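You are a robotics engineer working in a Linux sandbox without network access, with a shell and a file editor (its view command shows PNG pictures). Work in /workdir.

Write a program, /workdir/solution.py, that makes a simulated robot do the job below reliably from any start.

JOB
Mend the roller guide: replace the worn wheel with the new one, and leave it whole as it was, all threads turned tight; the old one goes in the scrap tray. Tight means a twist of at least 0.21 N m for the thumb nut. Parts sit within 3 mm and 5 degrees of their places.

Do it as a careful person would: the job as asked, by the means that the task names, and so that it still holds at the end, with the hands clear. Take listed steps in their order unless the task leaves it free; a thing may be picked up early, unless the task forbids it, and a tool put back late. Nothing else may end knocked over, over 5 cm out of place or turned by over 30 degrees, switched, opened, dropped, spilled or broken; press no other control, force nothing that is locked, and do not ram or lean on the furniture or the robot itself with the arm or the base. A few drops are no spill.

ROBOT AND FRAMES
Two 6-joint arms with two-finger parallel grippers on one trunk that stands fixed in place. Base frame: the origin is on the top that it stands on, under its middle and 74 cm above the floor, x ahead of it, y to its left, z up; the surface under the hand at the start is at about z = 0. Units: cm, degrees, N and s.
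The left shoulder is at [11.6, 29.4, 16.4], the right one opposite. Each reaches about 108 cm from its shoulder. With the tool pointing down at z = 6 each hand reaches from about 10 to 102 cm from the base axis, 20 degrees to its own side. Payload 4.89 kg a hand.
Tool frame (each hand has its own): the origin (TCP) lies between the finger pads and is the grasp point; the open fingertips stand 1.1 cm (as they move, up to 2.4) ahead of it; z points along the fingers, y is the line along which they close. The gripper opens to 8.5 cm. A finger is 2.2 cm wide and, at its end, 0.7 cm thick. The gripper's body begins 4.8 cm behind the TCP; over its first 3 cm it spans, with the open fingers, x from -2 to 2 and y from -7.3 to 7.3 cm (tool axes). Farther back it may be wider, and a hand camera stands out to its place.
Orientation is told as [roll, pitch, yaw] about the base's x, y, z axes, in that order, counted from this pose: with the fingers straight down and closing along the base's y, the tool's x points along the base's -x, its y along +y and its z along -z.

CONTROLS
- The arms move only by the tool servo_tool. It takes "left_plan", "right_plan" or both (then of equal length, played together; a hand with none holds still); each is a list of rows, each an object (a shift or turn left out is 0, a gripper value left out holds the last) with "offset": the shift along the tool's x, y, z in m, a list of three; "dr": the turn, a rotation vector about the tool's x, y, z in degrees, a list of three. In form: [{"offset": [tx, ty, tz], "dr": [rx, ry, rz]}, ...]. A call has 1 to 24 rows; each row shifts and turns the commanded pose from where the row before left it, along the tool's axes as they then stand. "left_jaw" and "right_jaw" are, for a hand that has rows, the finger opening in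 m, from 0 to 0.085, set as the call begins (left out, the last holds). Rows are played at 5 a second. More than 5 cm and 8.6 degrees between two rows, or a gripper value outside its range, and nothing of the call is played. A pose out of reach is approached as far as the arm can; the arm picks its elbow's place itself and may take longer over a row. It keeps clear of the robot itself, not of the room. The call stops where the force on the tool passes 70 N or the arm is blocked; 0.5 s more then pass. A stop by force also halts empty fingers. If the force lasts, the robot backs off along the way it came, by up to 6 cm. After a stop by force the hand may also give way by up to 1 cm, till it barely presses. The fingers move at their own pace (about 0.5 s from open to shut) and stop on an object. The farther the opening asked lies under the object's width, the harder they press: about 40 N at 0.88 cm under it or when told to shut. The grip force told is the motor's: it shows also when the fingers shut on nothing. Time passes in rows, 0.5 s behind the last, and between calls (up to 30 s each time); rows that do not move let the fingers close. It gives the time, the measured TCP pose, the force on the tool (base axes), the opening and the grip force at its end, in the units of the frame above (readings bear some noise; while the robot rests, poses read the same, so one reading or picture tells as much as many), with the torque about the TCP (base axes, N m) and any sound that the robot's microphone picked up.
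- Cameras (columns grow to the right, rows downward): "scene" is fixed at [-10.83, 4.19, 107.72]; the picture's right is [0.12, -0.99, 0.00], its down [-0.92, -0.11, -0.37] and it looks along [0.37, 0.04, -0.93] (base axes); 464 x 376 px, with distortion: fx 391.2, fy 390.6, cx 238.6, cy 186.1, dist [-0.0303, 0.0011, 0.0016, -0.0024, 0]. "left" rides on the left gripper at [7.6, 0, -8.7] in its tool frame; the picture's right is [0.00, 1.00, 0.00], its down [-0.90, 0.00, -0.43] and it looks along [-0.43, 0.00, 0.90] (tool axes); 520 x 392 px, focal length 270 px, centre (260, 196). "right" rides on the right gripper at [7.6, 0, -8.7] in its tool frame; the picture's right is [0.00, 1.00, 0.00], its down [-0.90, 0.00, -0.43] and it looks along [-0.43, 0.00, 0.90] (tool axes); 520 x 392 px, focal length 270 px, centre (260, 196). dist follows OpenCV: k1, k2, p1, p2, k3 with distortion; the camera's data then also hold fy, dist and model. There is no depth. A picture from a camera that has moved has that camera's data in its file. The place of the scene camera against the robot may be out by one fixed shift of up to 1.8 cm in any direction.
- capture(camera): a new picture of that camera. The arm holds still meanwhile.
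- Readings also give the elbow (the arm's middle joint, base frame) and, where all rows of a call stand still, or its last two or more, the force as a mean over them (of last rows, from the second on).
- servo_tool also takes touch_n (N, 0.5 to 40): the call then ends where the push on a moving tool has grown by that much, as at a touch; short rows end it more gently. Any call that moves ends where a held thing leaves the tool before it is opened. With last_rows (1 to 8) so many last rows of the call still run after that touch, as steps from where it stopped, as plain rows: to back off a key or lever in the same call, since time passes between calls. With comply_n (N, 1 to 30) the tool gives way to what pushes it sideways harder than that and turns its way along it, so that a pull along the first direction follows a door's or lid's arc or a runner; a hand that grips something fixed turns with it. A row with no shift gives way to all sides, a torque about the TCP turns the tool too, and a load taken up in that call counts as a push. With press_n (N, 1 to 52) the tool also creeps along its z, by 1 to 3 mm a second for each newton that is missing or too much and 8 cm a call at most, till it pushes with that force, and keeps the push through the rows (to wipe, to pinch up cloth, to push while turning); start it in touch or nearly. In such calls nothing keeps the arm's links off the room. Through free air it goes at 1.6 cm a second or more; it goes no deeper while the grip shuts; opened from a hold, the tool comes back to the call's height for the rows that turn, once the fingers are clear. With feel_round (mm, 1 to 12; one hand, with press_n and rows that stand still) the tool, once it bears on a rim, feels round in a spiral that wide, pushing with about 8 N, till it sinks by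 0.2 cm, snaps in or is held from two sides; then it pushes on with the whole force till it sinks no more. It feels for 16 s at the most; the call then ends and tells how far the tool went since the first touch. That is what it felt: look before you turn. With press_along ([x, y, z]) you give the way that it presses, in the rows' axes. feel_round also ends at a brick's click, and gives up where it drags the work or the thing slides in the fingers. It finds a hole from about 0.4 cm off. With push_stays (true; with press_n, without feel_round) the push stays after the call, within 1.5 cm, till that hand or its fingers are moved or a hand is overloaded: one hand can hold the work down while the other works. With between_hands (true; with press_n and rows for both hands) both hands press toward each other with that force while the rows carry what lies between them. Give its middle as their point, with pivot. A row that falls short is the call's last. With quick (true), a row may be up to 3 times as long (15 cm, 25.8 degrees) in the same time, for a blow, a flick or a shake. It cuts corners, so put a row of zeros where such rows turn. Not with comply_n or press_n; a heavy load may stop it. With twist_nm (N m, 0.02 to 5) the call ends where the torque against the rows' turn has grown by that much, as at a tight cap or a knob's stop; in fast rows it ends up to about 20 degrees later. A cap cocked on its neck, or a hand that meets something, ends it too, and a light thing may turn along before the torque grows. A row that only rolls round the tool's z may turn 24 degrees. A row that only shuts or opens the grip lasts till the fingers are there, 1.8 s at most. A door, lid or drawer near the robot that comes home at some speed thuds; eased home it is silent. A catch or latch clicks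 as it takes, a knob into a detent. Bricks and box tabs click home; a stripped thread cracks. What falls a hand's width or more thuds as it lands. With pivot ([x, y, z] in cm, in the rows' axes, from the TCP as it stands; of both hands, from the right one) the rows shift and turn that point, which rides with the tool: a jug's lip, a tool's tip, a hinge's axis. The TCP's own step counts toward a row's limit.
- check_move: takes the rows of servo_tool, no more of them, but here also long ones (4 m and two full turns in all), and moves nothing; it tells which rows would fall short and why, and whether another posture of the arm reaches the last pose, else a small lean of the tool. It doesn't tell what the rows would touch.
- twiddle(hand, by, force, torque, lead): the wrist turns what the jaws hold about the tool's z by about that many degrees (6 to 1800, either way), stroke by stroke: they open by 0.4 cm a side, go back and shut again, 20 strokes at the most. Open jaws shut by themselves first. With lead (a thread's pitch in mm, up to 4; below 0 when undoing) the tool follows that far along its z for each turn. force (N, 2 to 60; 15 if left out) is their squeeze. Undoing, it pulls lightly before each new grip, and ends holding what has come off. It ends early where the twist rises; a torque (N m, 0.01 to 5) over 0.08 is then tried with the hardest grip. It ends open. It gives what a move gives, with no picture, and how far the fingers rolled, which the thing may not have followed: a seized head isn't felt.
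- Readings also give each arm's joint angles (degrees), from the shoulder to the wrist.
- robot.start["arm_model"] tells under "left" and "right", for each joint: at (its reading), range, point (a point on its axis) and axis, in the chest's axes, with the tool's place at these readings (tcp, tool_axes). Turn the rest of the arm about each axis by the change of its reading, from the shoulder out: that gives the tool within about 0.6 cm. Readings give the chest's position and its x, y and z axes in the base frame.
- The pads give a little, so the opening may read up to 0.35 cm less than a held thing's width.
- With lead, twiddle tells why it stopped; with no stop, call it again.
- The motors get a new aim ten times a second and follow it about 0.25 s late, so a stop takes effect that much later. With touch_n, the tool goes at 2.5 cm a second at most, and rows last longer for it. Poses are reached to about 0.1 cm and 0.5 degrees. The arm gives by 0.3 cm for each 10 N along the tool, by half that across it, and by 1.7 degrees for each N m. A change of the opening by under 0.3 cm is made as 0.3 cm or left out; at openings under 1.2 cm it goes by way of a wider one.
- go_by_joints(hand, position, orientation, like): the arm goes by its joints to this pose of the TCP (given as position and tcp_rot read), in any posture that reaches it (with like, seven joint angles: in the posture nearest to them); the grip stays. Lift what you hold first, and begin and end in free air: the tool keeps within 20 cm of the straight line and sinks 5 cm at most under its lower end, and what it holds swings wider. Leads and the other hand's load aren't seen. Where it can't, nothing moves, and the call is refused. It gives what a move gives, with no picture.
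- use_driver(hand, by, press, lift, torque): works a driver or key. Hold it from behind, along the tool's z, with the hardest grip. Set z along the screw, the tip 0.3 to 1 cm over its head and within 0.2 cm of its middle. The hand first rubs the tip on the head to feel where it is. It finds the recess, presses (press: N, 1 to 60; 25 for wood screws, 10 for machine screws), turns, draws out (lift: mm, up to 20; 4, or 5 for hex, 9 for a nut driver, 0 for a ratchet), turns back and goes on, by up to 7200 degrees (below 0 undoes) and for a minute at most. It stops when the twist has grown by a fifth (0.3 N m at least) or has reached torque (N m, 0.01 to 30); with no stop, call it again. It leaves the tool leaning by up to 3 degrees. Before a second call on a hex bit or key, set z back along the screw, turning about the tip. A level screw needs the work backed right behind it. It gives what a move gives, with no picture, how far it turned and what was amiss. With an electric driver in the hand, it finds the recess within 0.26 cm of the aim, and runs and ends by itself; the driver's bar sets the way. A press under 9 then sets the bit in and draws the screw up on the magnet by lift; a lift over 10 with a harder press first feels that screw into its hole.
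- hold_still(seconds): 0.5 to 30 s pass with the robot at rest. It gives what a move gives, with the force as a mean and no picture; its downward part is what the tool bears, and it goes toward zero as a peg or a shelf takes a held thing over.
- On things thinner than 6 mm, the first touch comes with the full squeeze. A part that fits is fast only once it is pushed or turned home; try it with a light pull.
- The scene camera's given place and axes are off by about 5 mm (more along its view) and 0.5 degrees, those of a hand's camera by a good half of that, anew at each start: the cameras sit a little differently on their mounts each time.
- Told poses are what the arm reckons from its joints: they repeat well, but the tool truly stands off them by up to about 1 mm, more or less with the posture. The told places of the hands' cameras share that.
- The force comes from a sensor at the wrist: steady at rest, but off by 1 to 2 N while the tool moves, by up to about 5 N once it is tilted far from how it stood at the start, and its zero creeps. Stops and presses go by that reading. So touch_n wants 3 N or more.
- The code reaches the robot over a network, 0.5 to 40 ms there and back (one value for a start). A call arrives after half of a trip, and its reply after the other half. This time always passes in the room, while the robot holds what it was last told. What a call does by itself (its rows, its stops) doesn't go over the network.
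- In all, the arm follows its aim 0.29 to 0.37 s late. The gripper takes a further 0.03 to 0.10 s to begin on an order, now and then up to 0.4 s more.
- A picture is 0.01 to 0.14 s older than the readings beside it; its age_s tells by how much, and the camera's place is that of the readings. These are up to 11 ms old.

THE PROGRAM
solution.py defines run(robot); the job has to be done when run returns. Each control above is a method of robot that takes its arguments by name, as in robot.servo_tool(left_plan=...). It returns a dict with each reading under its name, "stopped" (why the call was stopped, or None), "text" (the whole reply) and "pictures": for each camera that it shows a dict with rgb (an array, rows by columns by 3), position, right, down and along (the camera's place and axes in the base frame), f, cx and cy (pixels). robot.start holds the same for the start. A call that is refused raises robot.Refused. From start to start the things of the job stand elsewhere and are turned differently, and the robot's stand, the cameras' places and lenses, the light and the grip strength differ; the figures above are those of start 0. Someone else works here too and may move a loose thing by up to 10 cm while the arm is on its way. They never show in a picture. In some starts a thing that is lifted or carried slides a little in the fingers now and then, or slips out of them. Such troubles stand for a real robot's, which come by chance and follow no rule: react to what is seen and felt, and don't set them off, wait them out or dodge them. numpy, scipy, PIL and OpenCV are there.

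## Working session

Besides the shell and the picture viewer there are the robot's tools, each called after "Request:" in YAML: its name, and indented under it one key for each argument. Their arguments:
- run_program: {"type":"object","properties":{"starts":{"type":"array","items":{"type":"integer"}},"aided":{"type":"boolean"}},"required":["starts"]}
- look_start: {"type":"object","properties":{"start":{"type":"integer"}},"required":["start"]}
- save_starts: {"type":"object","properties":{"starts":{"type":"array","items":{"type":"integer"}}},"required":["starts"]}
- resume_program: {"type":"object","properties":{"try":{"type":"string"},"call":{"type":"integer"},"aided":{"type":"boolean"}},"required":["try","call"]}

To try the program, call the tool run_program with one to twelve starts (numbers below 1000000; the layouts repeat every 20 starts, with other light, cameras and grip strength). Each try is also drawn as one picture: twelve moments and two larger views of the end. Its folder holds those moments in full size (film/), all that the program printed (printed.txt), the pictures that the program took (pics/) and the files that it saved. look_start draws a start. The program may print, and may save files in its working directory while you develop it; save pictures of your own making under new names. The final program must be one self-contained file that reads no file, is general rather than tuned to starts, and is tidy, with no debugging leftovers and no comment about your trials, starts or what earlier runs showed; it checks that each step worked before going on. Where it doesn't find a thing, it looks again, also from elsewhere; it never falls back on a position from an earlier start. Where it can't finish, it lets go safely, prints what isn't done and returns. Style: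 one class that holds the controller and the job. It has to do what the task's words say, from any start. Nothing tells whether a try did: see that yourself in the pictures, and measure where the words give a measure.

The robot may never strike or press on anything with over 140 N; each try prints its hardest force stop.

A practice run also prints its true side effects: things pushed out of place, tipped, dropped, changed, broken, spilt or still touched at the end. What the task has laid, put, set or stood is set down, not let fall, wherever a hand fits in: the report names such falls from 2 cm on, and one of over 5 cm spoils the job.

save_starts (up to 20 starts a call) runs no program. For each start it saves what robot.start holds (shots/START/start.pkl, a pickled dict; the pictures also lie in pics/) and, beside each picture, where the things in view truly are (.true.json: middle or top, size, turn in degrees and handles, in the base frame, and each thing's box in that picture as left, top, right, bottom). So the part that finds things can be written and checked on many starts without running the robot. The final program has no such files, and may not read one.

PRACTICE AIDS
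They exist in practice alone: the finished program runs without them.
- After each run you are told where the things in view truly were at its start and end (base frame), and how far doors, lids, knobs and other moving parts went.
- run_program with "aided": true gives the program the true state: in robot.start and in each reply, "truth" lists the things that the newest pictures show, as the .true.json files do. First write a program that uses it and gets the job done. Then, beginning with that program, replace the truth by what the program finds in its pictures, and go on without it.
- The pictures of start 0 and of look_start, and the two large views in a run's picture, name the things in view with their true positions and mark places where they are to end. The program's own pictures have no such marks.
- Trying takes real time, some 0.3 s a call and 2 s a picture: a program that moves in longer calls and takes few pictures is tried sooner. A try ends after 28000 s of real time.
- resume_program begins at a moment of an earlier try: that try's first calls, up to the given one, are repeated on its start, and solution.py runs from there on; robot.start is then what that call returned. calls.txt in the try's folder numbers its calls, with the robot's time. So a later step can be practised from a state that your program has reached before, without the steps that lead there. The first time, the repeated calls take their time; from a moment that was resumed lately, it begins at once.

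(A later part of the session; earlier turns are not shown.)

```bash
cd /workdir; ls; ls dev; wc -l dev/core.py; cat dev/mk.sh; sed -n 1,330p dev/core.py
```

```text
dev
pics
runs
shots
solution.py
start0
all0.png
all1.png
core.py
core_v0.py
core_v1.py
core_v2.py
core_v3.py
core_v4.py
data.py
debug.py
drops.py
ed.py
exp_drop.py
exp_park.py
exp_reach.py
exp_rec.py
exp_slip.py
lg.py
lib0.py
lie.py
lr.py
m.png
m2.png
mk.sh
mont.py
off.py
s0.png
st.py
t1.py
t10.py
t2.py
t3.py
t4.py
t5.py
t6.py
t7.py
t8.py
t9.py
tr.py
vis.py
1245 dev/core.py
#!/bin/bash
cd /workdir; cat dev/core.py dev/debug.py > solution.py; python -m py_compile solution.py && echo ok; rm -rf __pycache__
"""Mend the roller guide: swap its worn wheel for the new one and build it up again.

Lengths are in cm, angles in degrees, forces in N and torques in N m.
"""
from itertools import chain
from types import SimpleNamespace

import cv2
import numpy as np
from scipy.spatial.transform import Rotation

# Each kind of thing: size, colour, height of the TCP over its underside in a grasp, opening for it.
KINDS = {
    'guide': ((31.0, 6.4, 11.8), 'assembly', None, None),
    'tray': ((14.0, 11.0, 3.5), 'red', None, None),
    'bar': ((30.0, 2.8, 1.2), 'pale', 2.6, 5.0),
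    'nut': ((3.1, 3.1, 2.4), 'blue', 3.1, 4.6),
    'wheel': ((5.2, 5.2, 2.2), 'orange', 2.87, 7.0),
    'worn wheel': ((5.2, 5.2, 2.2), 'brown', 2.87, 6.8),
    'spacer': ((2.2, 2.2, 1.8), 'black', 2.92, 4.0),
}
LOOK_ALIKES = {'nut': ('nut',), 'bar': ('guide',), 'wheel': ('wheel', 'worn wheel'), 'worn wheel': ('wheel',),
               'spacer': ('wheel', 'worn wheel', 'spacer')}
PINS, STUDS = (-7.4, 0.0, 7.4), (-13.2, 13.2)      # along the guide, from its middle
PIN_TOP, STUD_TOP, TRAY_FLOOR = 9.0, 10.2, 0.4
LOWER_SEAT, SPACER_SEAT, UPPER_SEAT, BAR_SEAT, NUT_SEAT = 1.9, 4.1, 5.9, 8.2, 9.4
PITCH = 0.125                                      # of the studs' thread
STROKE = 330.0                                     # one roll of the wrist
TIGHT = 0.32                                       # twist for the nuts; the job asks for 0.21
HOVER = 16.5                                       # a TCP this high carries a part over the guide
LEAN_BACK, LEAN_ON = -22.0, 55.0                   # how far a hand at the table may pitch
AHEAD = 42.0                                       # no swing of an arm goes farther ahead than this
TALL = 27.0                                        # height assumed for what stands about unnamed
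REACH, EASY_REACH = (26.5, 91.0), (28.5, 81.0)     # of a hand pointing down, from its arm's base
LOOKOUTS = ((33, 5, 0), (28, 5, 180), (30, -22, -90), (24, 24, 90), (42, -15, 90), (40, 18, 0))
MAP_CORNER, MAP_CELL, MAP_SHAPE = np.array([-20.0, -65.0]), 0.5, (200, 260)
UP = np.array([0.0, 0.0, 1.0])
DOWN = np.diag([-1.0, 1.0, -1.0])                  # the tool's axes at zero roll, pitch and yaw
STILL = {'offset': [0.0, 0.0, 0.0], 'dr': [0.0, 0.0, 0.0]}


class GuideMender:
    """The controller and the job. The right hand does the fitting; the left helps with reach."""

    Mishap = type('Mishap', (Exception,), {'__doc__': 'A step went wrong and can be tried again.'})

    def __init__(self, robot):
        self.robot = robot
        self.state = robot.start
        self.hand = 'right'
        self.held = None
        self.empty = 0.0                                           # an opening under this means a slip
        self.knocks = 0
        self.mount = {'left': np.zeros(6), 'right': np.zeros(6)}   # each camera's shift and turn
        self.bare = np.zeros(MAP_SHAPE, bool)                      # where bare table has been seen
        self.tall = None                                           # distance to tall things
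        self.guide = self.thing('guide', 'roller guide')
        self.tray = self.thing('tray', 'scrap tray')
        self.bar = self.thing('bar', 'tie bar', (0.0, BAR_SEAT))
        self.nuts = [self.thing('nut', f'thumb nut {i + 1}', (along, NUT_SEAT))
                     for i, along in enumerate(STUDS)]
        self.new = self.thing('wheel', 'new wheel')
        self.rollers = [self.thing(kind, name, (along, height)) for along in PINS for kind, name, height in (
            ('wheel', 'upper wheel', UPPER_SEAT), ('spacer', 'spacer', SPACER_SEAT),
            ('wheel', 'lower wheel', LOWER_SEAT))]
        self.things = [self.guide, self.tray, self.bar, self.new] + self.nuts + self.rollers

    # ------------------------------------------------------------------ the job

    def run(self):
        todo = ['find the things, take the guide apart, swap the wheel and build it up again']
        try:
            worn, above = self.prepare()
            stack = self.nuts + [self.bar] + above
            steps = [(f'take off the {part.name}', self.set_aside, part) for part in stack]
            steps += [('put the worn wheel in the tray', self.scrap, worn)]
            steps += [(f'fit the {part.name}', self.fit, part) for part in [self.new] + stack[::-1]]
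            todo = [text for text, _, _ in steps] + ['check the guide']
            for text, action, part in steps:
                self.persist(action, part)
                print(f'Done: {todo.pop(0)}.')
            self.final_check()
            print('The guide is mended.')
        except (RuntimeError, self.Mishap, self.robot.Refused) as error:
            print(f'Stopped: {error}. Not done: {"; ".join(todo)}.')
        self.withdraw()

    def prepare(self):
        """Find everything and plan the parking; gives the worn wheel and the parts over it."""
        for self.hand in ('left', 'right'):
            self.go([*self.tool()[0][:2], 42.0], self.yaw())
        self.hand = 'left'
        self.use('right')
        self.survey()
        along, height = self.new.seat = self.worn_seat(self.calibrate())
        worn = self.thing('worn wheel', 'worn wheel', self.new.seat)
        above = [part for part in self.rollers if part.seat[0] == along and part.seat[1] > height]
        self.things = [thing for thing in self.things if thing is self.new or thing.seat != worn.seat] + [worn]
        self.map_tall_things()
        for part in [self.bar] + above + self.nuts:
            if not self.choose_spot(part):
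                raise RuntimeError(f'there is no free place for the {part.name}')
        return worn, above

    def persist(self, action, part):
        """Do a step; after a mishap get back to a safe state and try it again."""
        for _ in range(7):
            try:
                return action(part)
            except self.Mishap as mishap:
                print(f'With the {part.name}: {mishap}.')
            try:
                self.back_off()
            except self.Mishap as mishap:
                print(f'While backing off: {mishap}.')
        raise RuntimeError(f'too many mishaps with the {part.name}')

    def set_aside(self, part):
        self.recover(part)
        if part.mounted:
            self.fetch(part, 'right')
            self.park()

    def scrap(self, worn):
        self.find(self.tray)
        self.fetch(worn, self.hand_for(self.tray.point))
        self.put_in_tray()
        self.rise(9.5)
        self.tray.lost = not self.sight([self.look()], self.tray)
        self.find(self.tray)
        if self.outside(self.tray, worn.point) > -2.0:
            worn.lost = True
            raise self.Mishap('it does not lie in the tray')

    def fit(self, part):
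        self.recover(part)
        self.locate_guide()
        self.fetch(part, 'right')
        if part.kind == 'nut':
            self.screw_on()
        else:
            self.slide_on()
        if not self.sits_right(part, self.locate_guide()):
            raise self.Mishap('it does not sit in its place')

    def final_check(self):
        view = self.locate_guide(aside=5.0)
        for part in [self.bar] + self.nuts:
            if not self.sits_right(part, view):
                raise RuntimeError(f'the {part.name} does not sit in its place')
        if self.tread_shades(view).min() < 0.6:
            raise RuntimeError('the guide does not show six good wheels')

    def back_off(self):
        """Get the hand clear and empty; what it holds is set down."""
        if self.held and self.held.mounted:
            self.release()
        if self.held is None:
            self.set_jaw(min(self.width() + 1.0, 8.5))
        self.rise()
        self.lean(0.0)
        if self.held:
            self.park()

    def withdraw(self):
        try:
            self.back_off()
            self.go([*self.tool()[0][:2], max(self.tool()[0][2], 32.0)], self.yaw())
        except (RuntimeError, self.Mishap, self.robot.Refused) as error:
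            print(f'The hand may not be clear: {error}.')

    # ------------------------------------------------------------------ taking and putting

    def fetch(self, part, hand):
        """Get a part into that hand, off the guide or off the table, if need be by the other hand."""
        self.recover(part)
        if part.mounted:
            self.locate_guide()
            self.use(hand)
            part.point, part.axes = self.on_guide(*part.seat), self.guide.axes
            return self.unscrew(part) if part.kind == 'nut' else self.slide_off(part)
        if self.pick_up(part, hand):
            return
        if self.pick_up(part, 'left' if hand == 'right' else 'right'):
            self.park()
            if self.pick_up(part, hand):
                return
        raise RuntimeError(f'the {part.name} is out of reach')

    def pick_up(self, part, hand):
        """Take a part from the table after a close look; False if this hand cannot get at it."""
        for _ in range(4):
            yaw = self.grasp_yaw(part, hand, part.point)
            if yaw is None:
                return False
            aim = part.point + part.hold * UP
            self.go(aim + 7.0 * UP, yaw, part.opening)
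            if not self.sight([self.look()], part):
                part.lost = True
                raise self.Mishap('it is no longer where it was')
            if np.linalg.norm(part.point + part.hold * UP - aim) < 2.0:
                break
        if part.kind == 'bar':
            yaw = self.nearest(self.yaw_of(part.axes), 180, yaw)
        self.close_in(part, part.point, yaw, 3.0)
        part.seen = self.see_in_hand()
        self.rise(part.hold + 5.0)
        return True

    def slide_off(self, part):
        seat = part.point
        yaw = self.nearest(self.yaw_of(self.guide.axes), 180, self.heading(seat))
        self.go([*seat[:2], HOVER], yaw, part.opening)
        self.close_in(part, seat, yaw, max(3.0, 13.0 - seat[2] - part.hold))
        part.mounted = False
        if self.shift([(self.entry(part) + 0.8 - seat[2]) * UP], 0.5, touch_n=18):
            raise self.Mishap('it jams on the guide')
        self.rise()

    def close_in(self, part, point, yaw, above):
        """Come down on a part with care, grip it and note how it lies in the hand."""
        aim = point + part.hold * UP
        self.settle(aim + above * UP, self.turned(yaw) @ DOWN)
        zero = self.force()
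        if self.lower(aim[2], touch=8):
            part.mounted, part.lost = False, True
            raise self.Mishap('the fingers met something')
        self.grip(part)
        if part.mounted:
            self.ease(zero)
        tcp, axes = self.tool()
        offset = axes.T @ (point - tcp) * [1.0, 0.0, 1.0]
        lie = self.nearest(yaw, 180, self.yaw_of(part.axes)) - yaw if part.kind == 'bar' else 0.0
        part.grasp, part.seen = (offset, DOWN @ self.turned(lie)), None

    def grip(self, part, squeeze=0.7):
        """Shut the fingers on a part and check its width; a fallen part may lie any way round."""
        opening = (part.size.min() if part.lost else part.size[1]) - squeeze
        self.held, self.empty = None, opening + 0.25
        self.set_jaw(opening)
        if self.width() < self.empty or not (part.lost or abs(self.width() - part.size[1] + 0.05) < 0.3):
            part.mounted, part.lost = False, True
            raise self.Mishap('the fingers did not get it')
        self.held = part

    def release(self):
        part, self.held = self.held, None
        self.set_jaw(part.opening)
        if self.width() < part.opening - 0.4:
            self.set_jaw(part.opening)

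    def park(self, lean=0.0):
        """Set the held part down on a free spot, with the hand pitched by that much if there is room."""
        part = self.held
        for _ in range(10):
            if not self.choose_spot(part, lean):
                lean = max(lean - 20.0, 0.0)
                continue
            point, yaw = part.spot
            yaw = self.nearest(yaw, 360, self.heading(point))
            if self.can_reach(point + part.hold * UP, yaw, lean):
                self.go(point + (part.hold + 4.0) * UP, yaw)
                self.lean(lean)
                standing = self.set_down(0.0)
                self.lean(0.0)
                if standing:
                    return
            self.bare &= self.outside(part, self.map_cells(), at=(point, self.turned(yaw))) > 1.0
        raise RuntimeError(f'there is no free place for the {part.name}')

    def put_in_tray(self):
        worn = self.held
        for _ in range(3):
            aim = self.tray.point + TRAY_FLOOR * UP
            yaw = self.grasp_yaw(worn, self.hand, aim)
            if yaw is None:
                raise RuntimeError('the tray is out of reach')
            self.go(aim + 9.0 * UP, yaw)
            if not self.sight([self.look()], self.tray):
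                self.tray.lost = True
                raise self.Mishap('the tray is no longer where it was')
            if np.linalg.norm((self.tray.point - aim)[:2]) < 1.5:
                break
        if not self.set_down(TRAY_FLOOR):
            raise self.Mishap('it did not reach the floor of the tray')

    def set_down(self, floor):
        """Lower the held part until it stands and let go; False if something is in the way."""
        part = self.held
        height = floor + part.hold
        if (not self.lower(floor + 1.2, touch=4, gently=[height, height - 1.2])
                or self.tool()[0][2] > height + (1.6 if part.lost else 1.0)):
            self.rise(height + 5.0)
            return False
        point, axes = self.held_pose()
        part.point, part.axes = np.array([*point[:2], floor]), self.turned(self.yaw_of(axes))
        self.release()
        self.rise(height + 5.0)
        return True

    # ------------------------------------------------------------------ lost parts

    def recover(self, part):
        """Find a part that has fallen or been moved, and get it to stand free on the table."""
        if not part.lost:
            return
        self.locate_guide()
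        for attempt in range(8):
            lie = self.search(part)
            if lie is None or self.over_pin(part, lie.middle, 0.8):
                part.mounted, part.lost = True, False          # it has to be felt for on its pin
                return
            part.point = lie.middle * [1, 1, 0]
            if lie.tilt == 0 and self.sight(lie.views, part) and (attempt > 2 or self.has_room(part)):
                return
            part.lost = True
            if part.kind == 'bar' or not self.set_upright(part, lie):
                self.drag_clear(part, lie)
        raise RuntimeError(f'the {part.name} cannot be stood upright')

    def over_pin(self, part, point, within):
        return part.seat is not None and np.linalg.norm((point - self.on_guide(*part.seat))[:2]) < within

    def search(self, part):
        """Examine whatever might be the part, nearest to its last place first."""
        tried = []
        for view in chain(self.views_of(part.point, TALL + 2.5), self.lookouts()):
            for blob in sorted(self.blobs(view, part), key=lambda blob: np.linalg.norm(blob.point - part.point)):
                if (self.on_map(self.tall, blob.point) > -1.0 and 0.0 < blob.point[0] < AHEAD + 15.0
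                        and all(np.linalg.norm(blob.point - other) > 2.0 for other in tried)):
```

```bash
cd /workdir; sed -n 330,760p dev/core.py
```

```text
                        and all(np.linalg.norm(blob.point - other) > 2.0 for other in tried)):
                    tried.append(blob.point)
                    lie = self.examine(part, blob.point)
                    if lie:
                        return lie
        return None

    def examine(self, part, point):
        """Look from all sides: the middle of a part there, its tilt and the way that its top points."""
        self.use(self.hand_for(point))
        shots = []
        for view in self.views_of(point, HOVER + 1.0):
            blobs = [blob for blob in self.blobs(view, part) if np.linalg.norm(blob.point - point) < 4.5]
            if blobs:
                shots.append((view, min(blobs, key=lambda blob: np.linalg.norm(blob.point - point))))
        if len(shots) < 2:
            return None
        views = [view for view, _ in shots]
        if part.kind == 'bar':
            whole = min((blob for _, blob in shots), key=lambda blob: abs(blob.length - part.size[0]))
            return SimpleNamespace(views=views, middle=whole.point + UP, tilt=0, way=whole.yaw + 90)
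        across = np.array([np.eye(3) - np.outer(blob.ray, blob.ray) for _, blob in shots])
        middle = np.linalg.solve(across.sum(axis=0), sum(a @ view.eye for a, view in zip(across, views)))
        tilts = (0, 53, 90) if part.kind != 'spacer' else (0,) if self.shows_bore(views, middle + 0.75 * UP) else (90,)
        tilt, way, misfit = self.resting_pose(part, middle, shots, tilts)
        if part.kind == 'nut' and self.shows_metal(views, middle + 1.3 * UP):
            tilt = 180
        elif part.kind == 'nut' and tilt == 90 and self.shows_metal(views, middle + self.turned(way)[:, 0] * 1.3):
            way += 180
        plausible = misfit < 0.15 and -1.0 < middle[2] < 13.0
        return SimpleNamespace(views=views, middle=middle, tilt=tilt, way=way) if plausible else None

    def resting_pose(self, part, middle, shots, tilts):
        """Of the ways in which a round part can rest, the one whose outlines are as wide as those seen."""
        poses = [(tilt, way) for tilt in tilts for way in (range(0, 360, 10) if tilt else [0])]
        frames = Rotation.from_euler('yz', poses, degrees=True).as_matrix()
        half = {'nut': 0.55, 'spacer': 0.9}.get(part.kind, 0.85)
        drums = middle + self.drum(part.size[0] / 2, -half, half) @ frames.transpose(0, 2, 1)
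        gauges = self.circle(1.0, 0.0, 24)[0][:12, :2].T
        excess = np.hstack([np.ptp(blob.outline @ gauges, axis=0) / np.ptp(self.project(view, drums) @ gauges, axis=1)
                            for view, blob in shots]) - 1
        misfit = np.abs(excess - np.clip(np.median(excess, axis=1, keepdims=True), -0.15, 0.1)).mean(axis=1)
        return (*poses[misfit.argmin()], misfit.min())

    def shows_metal(self, views, point):
        """Is a nut's bare boss at that point, rather than its blue knob or the table?"""
        return np.mean([self.sample(1 - view.colours['table'] - view.colours['blue'],
                                    self.project(view, point[None, None])) for view in views]) > 0.5

    def shows_bore(self, views, point):
        """Is there a dark hole at that point, as in the top of a spacer that stands?"""
        rings = point + np.array([self.circle(radius, 0.0, 24)[0] for radius in (0.25, 0.8)])
        shades = [self.sample(view.rgb, self.project(view, rings)).mean(axis=2) for view in views]
        return np.median([np.median(hole) / (np.median(face) + 1.0) for hole, face in shades]) < 0.7

    def has_room(self, part):
        """Can the fingers get at a part where it stands?"""
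        yaws = self.yaw_of(part.axes) + np.arange(0, 360, 180 if part.kind == 'bar' else 15)
        hands = self.placed(self.body(None, part.opening), [part.point + part.hold * UP] * len(yaws), yaws)
        return self.gaps(hands, part)[0].max() > 0.2 and self.gaps(part.point[None], part)[0] > part.size[1] / 2

    def grasps(self, part, lie):
        """The untried ways to take a fallen part, the best first: those across its rim can right it."""
        grasps = []
        for turn in range(0, 360, 15 if lie.tilt in (0, 180) else 45):
            yaw = self.within_roll(lie.way + 180 + turn, lie.middle)
            rights = turn == 0 or lie.tilt == 180 or (turn == 180 and lie.tilt == 90 and part.kind != 'nut')
            lean = min(lie.tilt, LEAN_ON) * rights
            for back in (0.0, LEAN_BACK) if lie.tilt == 180 else (0.0,):
                axes = self.turned(yaw) @ self.rotation([0.0, back, 0.0])
                aim = lie.middle + axes[:, 2] * max(1.5, (2.5 - back / 100 - lie.middle[2]) / axes[2, 2])
                near, tall = self.gaps(aim + self.body(None, part.opening) @ axes.T, part)
                tried = any(np.linalg.norm(aim - at) < 1.5 and abs(yaw - angle) < 40 for at, angle in part.tried)
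                askew = lie.tilt % 180 > 0 and turn % 90 > 0
                merit = 2 * min(near, tall + 1.0, 0.6) + (lean - back) / 60 - 0.5 * askew
                if near > -0.8 and not tried:
                    grasps.append((merit - abs(yaw - self.heading(aim)) / 2000, aim, yaw, back, lean))
        return [grasp[1:] for grasp in sorted(grasps, key=lambda grasp: -grasp[0])]

    def set_upright(self, part, lie):
        """Pick up a fallen part, turn it toward upright and park it; False if the hand cannot get at it."""
        grasp = next((grasp for grasp in self.grasps(part, lie) if self.can_reach(*grasp[:3])), None)
        if grasp is None:
            return False
        aim, yaw, back, lean = grasp
        part.tried.append((aim, yaw))
        self.go([*aim[:2], HOVER], yaw, part.opening)
        self.lean(back)
        if self.lower(aim[2], touch=6):
            self.shift([0.2 * UP], 0.2)
        self.grip(part)
        part.grasp, part.tried = (self.tool()[1].T @ (lie.middle - self.tool()[0]), DOWN), []
        if self.shift([5.0 * UP], 0.5, touch_n=18):
            self.release()
            raise self.Mishap('it is caught on something')
        self.lean(0.0)
        self.park(lean)
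        return True

    def drag_clear(self, part, lie):
        """Press on a part with the shut fingers and draw it sideways into the open."""
        ways = (lie.way if part.kind == 'bar' else self.yaw_of(self.guide.axes) + 90) + np.array([0, 180])
        goals = part.point + 5.0 * self.turned(ways)[:, :, 0]
        best = np.minimum(*self.gaps(self.placed(self.footprint(part), goals, ways + 90), part)).argmax()
        self.go([*part.point[:2], HOVER], self.within_roll(ways[best] + 180, part.point), 1.5)
        if not self.lower(2.9, touch=5):
            raise self.Mishap('the fingers did not get it')
        press = 10 if part.kind == 'bar' else 4
        self.play([STILL] * 3, press_n=press)
        self.shift([goals[best] - part.point], 0.3, press_n=press)
        part.point = goals[best]
        self.rise()

    # ------------------------------------------------------------------ fitting

    def entry(self, part):
        """The height at which a part's underside meets its pin or stud."""
        return STUD_TOP if part.kind in ('nut', 'bar') else PIN_TOP

    def present(self, yaw):
        """Bring the held part upright just over its pin, provided that it still lies as it was gripped."""
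        part = self.held
        aim = self.on_guide(part.seat[0], self.entry(part))
        self.go([*aim[:2], HOVER], yaw)
        seen = self.see_in_hand()
        if seen and part.seen and abs((seen[0] - part.seen[0]) @ [0.82, 0.0, 0.57]) > 0.15:
            raise self.Mishap('it has slid in the fingers')
        offset, lie = part.grasp
        axes = self.turned(self.nearest(yaw, 180, self.yaw_of(self.held_pose()[1]))) @ lie.T
        self.settle(aim + 0.7 * UP - axes @ offset, axes)

    def slide_on(self):
        part = self.held
        seat = self.on_guide(*part.seat)
        yaw = self.yaw_of(self.guide.axes)
        if part.kind == 'bar':
            yaw = self.nearest(yaw + self.yaw() - self.yaw_of(self.held_pose()[1]), 360, self.heading(seat))
        self.present(yaw)
        zero = self.force()
        home = self.tool()[0][2] - self.held_pose()[0][2] + seat[2]
        marks = [home, home + self.entry(part) - seat[2]] + [home + PIN_TOP - BAR_SEAT] * (part.kind == 'bar')
        for _ in range(4):
            if not self.lower(home - 0.6, touch=6, gently=marks):
                raise self.Mishap('it found no seat')
            if self.tool()[0][2] < home + 0.3:
                break
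            if not self.ease(zero):
                self.play([STILL] * 3, press_n=6, feel_round=4)
                self.ease(zero)
        if self.tool()[0][2] > home + (0.6 if part.kind == 'bar' else 1.0):
            raise self.Mishap('it does not go on')
        part.mounted = True
        self.release()
        self.rise()

    def unscrew(self, nut):
        seat = self.on_guide(*nut.seat)
        yaw = self.heading(seat) - STROKE / 2
        self.go([*seat[:2], HOVER], yaw, nut.opening)
        self.close_in(nut, seat, yaw, 3.0)
        for stroke in range(14):
            if stroke:
                self.regrip(nut, STROKE, -0.25)
            slow = 0.0 if stroke else 30.0
            self.play(self.roll(-slow, 5.0, PITCH) + self.roll(slow - STROKE, 23.8, PITCH))
            if not self.holds_fast():
                nut.mounted = False
                return self.rise()
        raise RuntimeError(f'the {nut.name} does not come off')

    def screw_on(self):
        nut = self.held
        self.present(self.heading(self.on_guide(*nut.seat)) + STROKE / 2)
        self.start_thread(nut)
        stud = self.on_guide(nut.seat[0], self.held_pose()[0][2] - 0.25 + nut.hold)
        self.release()
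        self.settle(stud, self.turned(self.yaw()) @ DOWN)
        turned = STROKE
        for _ in range(14):
            self.regrip(nut, self.yaw() - self.heading(stud) - STROKE / 2)
            start = self.yaw()
            seated = self.play(self.roll(STROKE, 23.8 if turned < 1500 else 14.0, PITCH), twist_nm=0.15)
            turned += start - self.yaw()
            if seated and self.tighten(nut):
                self.release()
                return self.rise()
        raise self.Mishap('it does not come tight')

    def start_thread(self, nut):
        """Set the nut on its stud and turn it about its own axis until the thread holds it."""
        zero = self.force()
        contact = self.tool()[0][2] - 0.7
        if not self.lower(contact - 0.7, touch=4, gently=[contact]):
            raise self.Mishap('it did not meet its stud')
        self.ease(zero)
        offset, lie = nut.grasp
        count = int(np.ceil(STROKE / 8.0))
        turn = -STROKE / count * lie[:, 2]
        row = self.row(offset - self.rotation(turn) @ offset, turn)
        self.play([row] * count, press_n=4)
        if not self.holds_fast():
            raise self.Mishap('the thread did not take')
        nut.mounted = True

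    def tighten(self, nut):
        """Turn on in small steps with a hard grip until two of them in a row meet the full twist."""
        self.regrip(nut, self.yaw() - self.heading(self.tool()[0]) - 60.0, squeeze=1.0)
        zero, twists = self.twist(), [0.0]
        for _ in range(30):
            self.play(self.roll(2.5, 2.5, PITCH) + [STILL])
            twists.append(self.twist() - max(zero, 0.0))
            if min(twists[-2:]) > TIGHT:
                return True
        return False

    def regrip(self, nut, by, rise=0.0, squeeze=0.7):
        """Let go of a nut on its stud, roll the wrist by that much and take hold again."""
        self.held = None
        self.set_jaw(nut.opening - 0.3)
        self.play([self.row(-rise * UP)] + self.roll(by, 23.8))
        self.grip(nut, squeeze)

    def holds_fast(self):
        """Pull lightly on the held nut, and stay so: does its thread hold it back?"""
        self.play([STILL] * 2)
        before = self.force()[2]
        self.play([self.row(-0.25 * UP)] + [STILL] * 3)
        return self.force()[2] < before - 2.5

    def ease(self, zero):
        """Give way to a sideways load on the hand; tells whether there was one."""
        self.play([STILL] * 2)
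        load = (self.force() - zero) * [1.0, 1.0, 0.0]
        if np.linalg.norm(load) < 2.0:
            return False
        self.shift([np.clip(0.015 * load, -0.25, 0.25)], 0.2)
        return True

    # ------------------------------------------------------------------ room to work

    def map_tall_things(self):
        """Whatever hides the table and is none of the known things counts as tall."""
        cells = self.map_cells()
        blocked = ~self.bare & (self.outside(self.guide, cells, (4.5, 1.5)) > 0)
        for thing in (self.tray, self.new):
            blocked &= self.outside(thing, cells) > 1.3 * thing.size[2]
        blocked = cv2.morphologyEx(blocked.astype(np.uint8), cv2.MORPH_OPEN, np.ones((5, 5), np.uint8))
        for middle, radius in ((np.zeros(2), 7.0), (self.arm('left')[0], 10.0), (self.arm('right')[0], 10.0)):
            blocked |= np.linalg.norm(cells[..., :2] - middle, axis=2) < radius
        self.tall = MAP_CELL * (cv2.distanceTransform(1 - blocked, cv2.DIST_L2, 5)
                                - cv2.distanceTransform(blocked, cv2.DIST_L2, 5))

    def map_cells(self):
        flat = MAP_CORNER + MAP_CELL * np.moveaxis(np.indices(MAP_SHAPE), 0, -1)
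        return np.dstack([flat, np.zeros(MAP_SHAPE)])

    def on_map(self, layer, points):
        index = np.clip(np.rint((points[..., :2] - MAP_CORNER) / MAP_CELL), 0, np.array(MAP_SHAPE) - 1)
        return layer[index[..., 0].astype(int), index[..., 1].astype(int)]

    def outside(self, thing, points, wider=(0.0, 0.0), at=None):
        """How far points lie outside a thing's footprint (negative: inside)."""
        point, axes = at or (thing.point, thing.axes)
        local = (points[..., :2] - point[:2]) @ axes[:2, :2]
        if thing.size[0] == thing.size[1]:
            return np.linalg.norm(local, axis=-1) - thing.size[0] / 2
        over = np.abs(local) - thing.size[:2] / 2 - wider
        return np.linalg.norm(np.maximum(over, 0), axis=-1) + np.minimum(over.max(axis=-1), 0)

    def body(self, part, opening):
        """Points on the gripper, its camera, the wrist and a part in it, about the TCP at zero yaw."""
        half = opening / 2
        finger = ((half + 0.8, -2.4), (half + 1.6, 0.0), (min(half + 3.2, 7.3), 2.4), (7.3, 4.8), (3.5, 4.8))
        points = [(x, side * y, z) for x in (-1.4, 1.4) for side in (-1, 1) for y, z in finger]
        points += [(x, y, 7.0) for x in (-10.0, -7.0, -4.0, 4.0) for y in (-2.0, 2.0)]
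        points += [(4.5, y, z) for y in (-4.5, 4.5) for z in (13.0, 18.0, 24.0, 30.0)]
        if part:
            points += list(self.footprint(part) - (part.hold + 0.5) * UP)
        return np.array(points)

    def footprint(self, part, wider=0.0):
        length, width = part.size[:2] / 2 + wider
        if part.kind != 'bar':
            return np.vstack([self.circle(length, 0.0, 12)[0], np.zeros(3)])
        return np.array([(x, y, 0.0) for x in np.linspace(-length, length, 15) for y in (-width, width)])

    def placed(self, shape, points, yaws):
        """A shape's points for each of the poses."""
        return np.asarray(points)[:, None] + shape @ self.turned(yaws).transpose(0, 2, 1)

    def gaps(self, points, part=None, spots=False):
        """The room that each set of points leaves to the known things, and to the tall ones."""
        near = np.full(points.shape[:-1], 20.0)
        for thing in self.things:
            if thing is part or thing is self.held:
                continue
            places = [(thing.point, thing.axes)] if not (thing.mounted or thing.point is None) else []
            if spots and thing.spot:
                places.append((thing.spot[0], self.turned(thing.spot[1])))
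            for place in places:
                aside = self.outside(thing, points, at=place)
                if thing is self.tray and not spots:
                    aside = np.abs(aside + 0.15) - 0.15        # the hand may go down between its walls
                near = np.minimum(near, np.maximum(aside, points[..., 2] - place[0][2] - thing.size[2]))
        tall = points[..., 2] - TALL
        if self.tall is not None:
            tall = np.maximum(tall, self.on_map(self.tall, points))
        return near.min(axis=-1), tall.min(axis=-1)

    def wrist_room(self, hand, points):
        """The room that tall things leave to an arm's wrist when its hand is down at these points."""
        side = np.sign(self.arm(hand)[1])
        wrist = np.array([(x, side * y, 0.0) for x in (-15.0, -6.0) for y in (-17.0, -8.0, 4.0)])
        wrist = self.placed(wrist, points, self.heading(points, hand))
        return np.where(wrist[..., 0] > 20.0, self.on_map(self.tall, wrist), 20.0).min(axis=-1)

    def grasp_yaw(self, part, hand, point):
        """The best yaw for that hand to hold a part at that point, or None; takes the hand into use."""
        if not self.in_reach(hand, point):
            return None
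        self.use(hand)
        middle, lie = self.heading(point), self.yaw_of(part.axes)
        yaws = self.nearest(lie + np.arange(0, 360, 180 if part.kind == 'bar' else 15), 360, middle)
        yaws = np.clip(yaws, middle - 170, middle + 170)
        aim = point + part.hold * UP
        near, tall = self.gaps(self.placed(self.body(None, part.opening), [aim] * len(yaws), yaws), part)
        merit = (2 * np.minimum(near, 1.5) + np.minimum(tall, 3.0) - np.abs(yaws - middle) / 400
                 + 0.6 * np.isclose(self.nearest(yaws, 360, lie), lie))
        return next((yaw for yaw in yaws[np.argsort(-merit)][:12] if self.can_reach(aim, yaw)), None)

    def choose_spot(self, part, lean=0.0):
        """Reserve a bare place near the guide that both hands reach and have room at; False if there is none."""
        cells = self.map_cells()[::3, ::3].reshape(-1, 3)
        cells = cells[self.on_map(self.bare, cells) & (cells[:, 0] > 11.0) & (cells[:, 0] < AHEAD + 5.0)]
        if lean:
            wrists = cells + 0.4 * lean * self.turned(self.heading(cells))[:, :, 0]
            cells = cells[self.in_reach(self.hand, cells, EASY_REACH) & self.in_reach(self.hand, wrists, EASY_REACH)]
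        else:
            cells = cells[self.in_reach('left', cells, EASY_REACH) & self.in_reach('right', cells, EASY_REACH)]
        across = self.yaw_of(self.guide.axes)
        cost = np.abs((cells - self.on_guide(*part.seat)) @ self.guide.axes) @ [0.08, 0.05, 0.0]
        cost += 0.25 * np.maximum(-self.wrist_room('right', cells), 0.0)
        body = self.body(None, part.opening) @ self.rotation([0.0, lean, 0.0]).T
        turns = across + np.arange(-90, 91, 15 if part.kind == 'bar' else 45)
        best = (-np.inf, None)
        for yaws in [self.heading(cells)] if lean else np.outer(turns, np.ones(len(cells))):
            foot, hand = self.placed(self.footprint(part, 0.8), cells, yaws), self.placed(body, cells, yaws)
            rooms = []
            for spots in (False, True):
                near, tall = self.gaps(foot, part, spots)
                rooms.append(np.minimum.reduce([near - 1.2, tall, *self.gaps(hand + part.hold * UP, part, spots)]))
            merit = np.minimum(rooms[1], 8.0 if part.lost else 2.5) - 5.0 * (rooms[1] < 0.3) - cost
            merit -= np.abs(yaws - across) / 300
            merit[~self.on_map(self.bare, foot).all(axis=1) | (rooms[0] < 0.3)] = -np.inf
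            if merit.max(initial=-np.inf) > best[0]:
                best = (merit.max(), (cells[merit.argmax()], yaws[merit.argmax()]))
        part.spot = best[1]
        return part.spot is not None

    def hand_for(self, point):
        return 'left' if self.in_reach('left', point) and not self.in_reach('right', point, EASY_REACH) else 'right'

    # ------------------------------------------------------------------ finding things

    def survey(self):
        """Look over the table until the guide, the tray and the new wheel have been seen."""
        wanted, views = [self.guide, self.tray, self.new], []
        for view in self.lookouts():
            views.append(view)
            if len(views) > 2:
                wanted = [thing for thing in wanted if not self.sight(views, thing)]
            if not wanted:
                return
        raise RuntimeError(f'the {wanted[0].name} is nowhere to be seen')

    def lookouts(self):
        for x, y, yaw in LOOKOUTS:
            point = np.array([x, y if self.hand == 'right' else -y, 40.0])
            yaw = self.nearest(yaw if self.hand == 'right' else -yaw, 360, self.heading(point))
            self.go(point, yaw, 8.5)
            yield self.look()

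    def views_of(self, point, height):
        """Slanting views of a point from four sides, from higher up where something tall is near."""
        for turn in (45, 135, -45, -135):
            for aside in (6.0, 0.0, 12.0):
                yaw = self.heading(point) + turn
                at = point * [1, 1, 0] + self.turned(yaw) @ [-aside, 0.0, height]
                if self.gaps(self.placed(self.body(None, 8.5), [at], [yaw]))[1][0] < 1.0:
                    at[2] = TALL + 3.5
                yaw = self.within_roll(yaw, at)
                if self.in_reach(self.hand, at) and self.can_reach(at, yaw, above=0.0):
                    self.go(at, yaw, 8.5)
                    yield self.look()
                    break

    def find(self, thing):
        """Look for the guide or the tray, if lost, from over its last place and then all over the table."""
        views = chain(self.views_of(thing.point, TALL + 2.5), self.lookouts())
        if thing.lost and not any(self.sight([view], thing) for view in views):
            raise RuntimeError(f'the {thing.name} is nowhere to be seen')

    def calibrate(self):
        """Fit the camera's seat on the hand to views of the whole guide; gives a slanting view."""
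        across, views = self.yaw_of(self.guide.axes), []
        for along, aside, z, turn in ((0.0, 0.0, 21.0, 90), (0.0, 0.0, 21.0, 0), (STUDS[1], 0.0, 17.5, 0),
                                      (0.0, 5.0, 21.0, -90), (0.0, 0.0, 21.0, -180), (STUDS[0], 0.0, 17.5, -180)):
            point = self.on_guide(along, z, aside)
            self.go(point, self.within_roll(across + turn, point), 8.5)
            views.append(self.look())
        found = self.match(views, self.guide, [1, 1, 0, 0, 0, 2], mount=[0.4] * 3 + [0.5] * 3, reach=10)
        if found.score < 0.25:
            raise RuntimeError('the guide does not look as it should')
        self.guide.point, self.guide.axes, self.mount[self.hand] = found.point, found.axes, found.mount
        views[3].eye, views[3].axes = self.camera(views[3], found.mount)
        return views[3]

    def locate_guide(self, aside=0.0):
        """Measure the guide afresh from its side, searching for it if it has been moved."""
        self.use('right')
        for _ in range(3):
            self.find(self.guide)
            turn = 90 if self.yaw() > self.yaw_of(self.guide.axes) and not aside else -90
            point = self.on_guide(0.0, 21.0, aside)
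            self.go(point, self.within_roll(self.yaw_of(self.guide.axes) + turn, point))
            view, before = self.look(), self.guide.point
            self.guide.lost = not self.sight([view], self.guide)
            if not self.guide.lost and np.linalg.norm(self.guide.point - before) < 1.0:
                return view
        raise RuntimeError('the guide cannot be measured')
```

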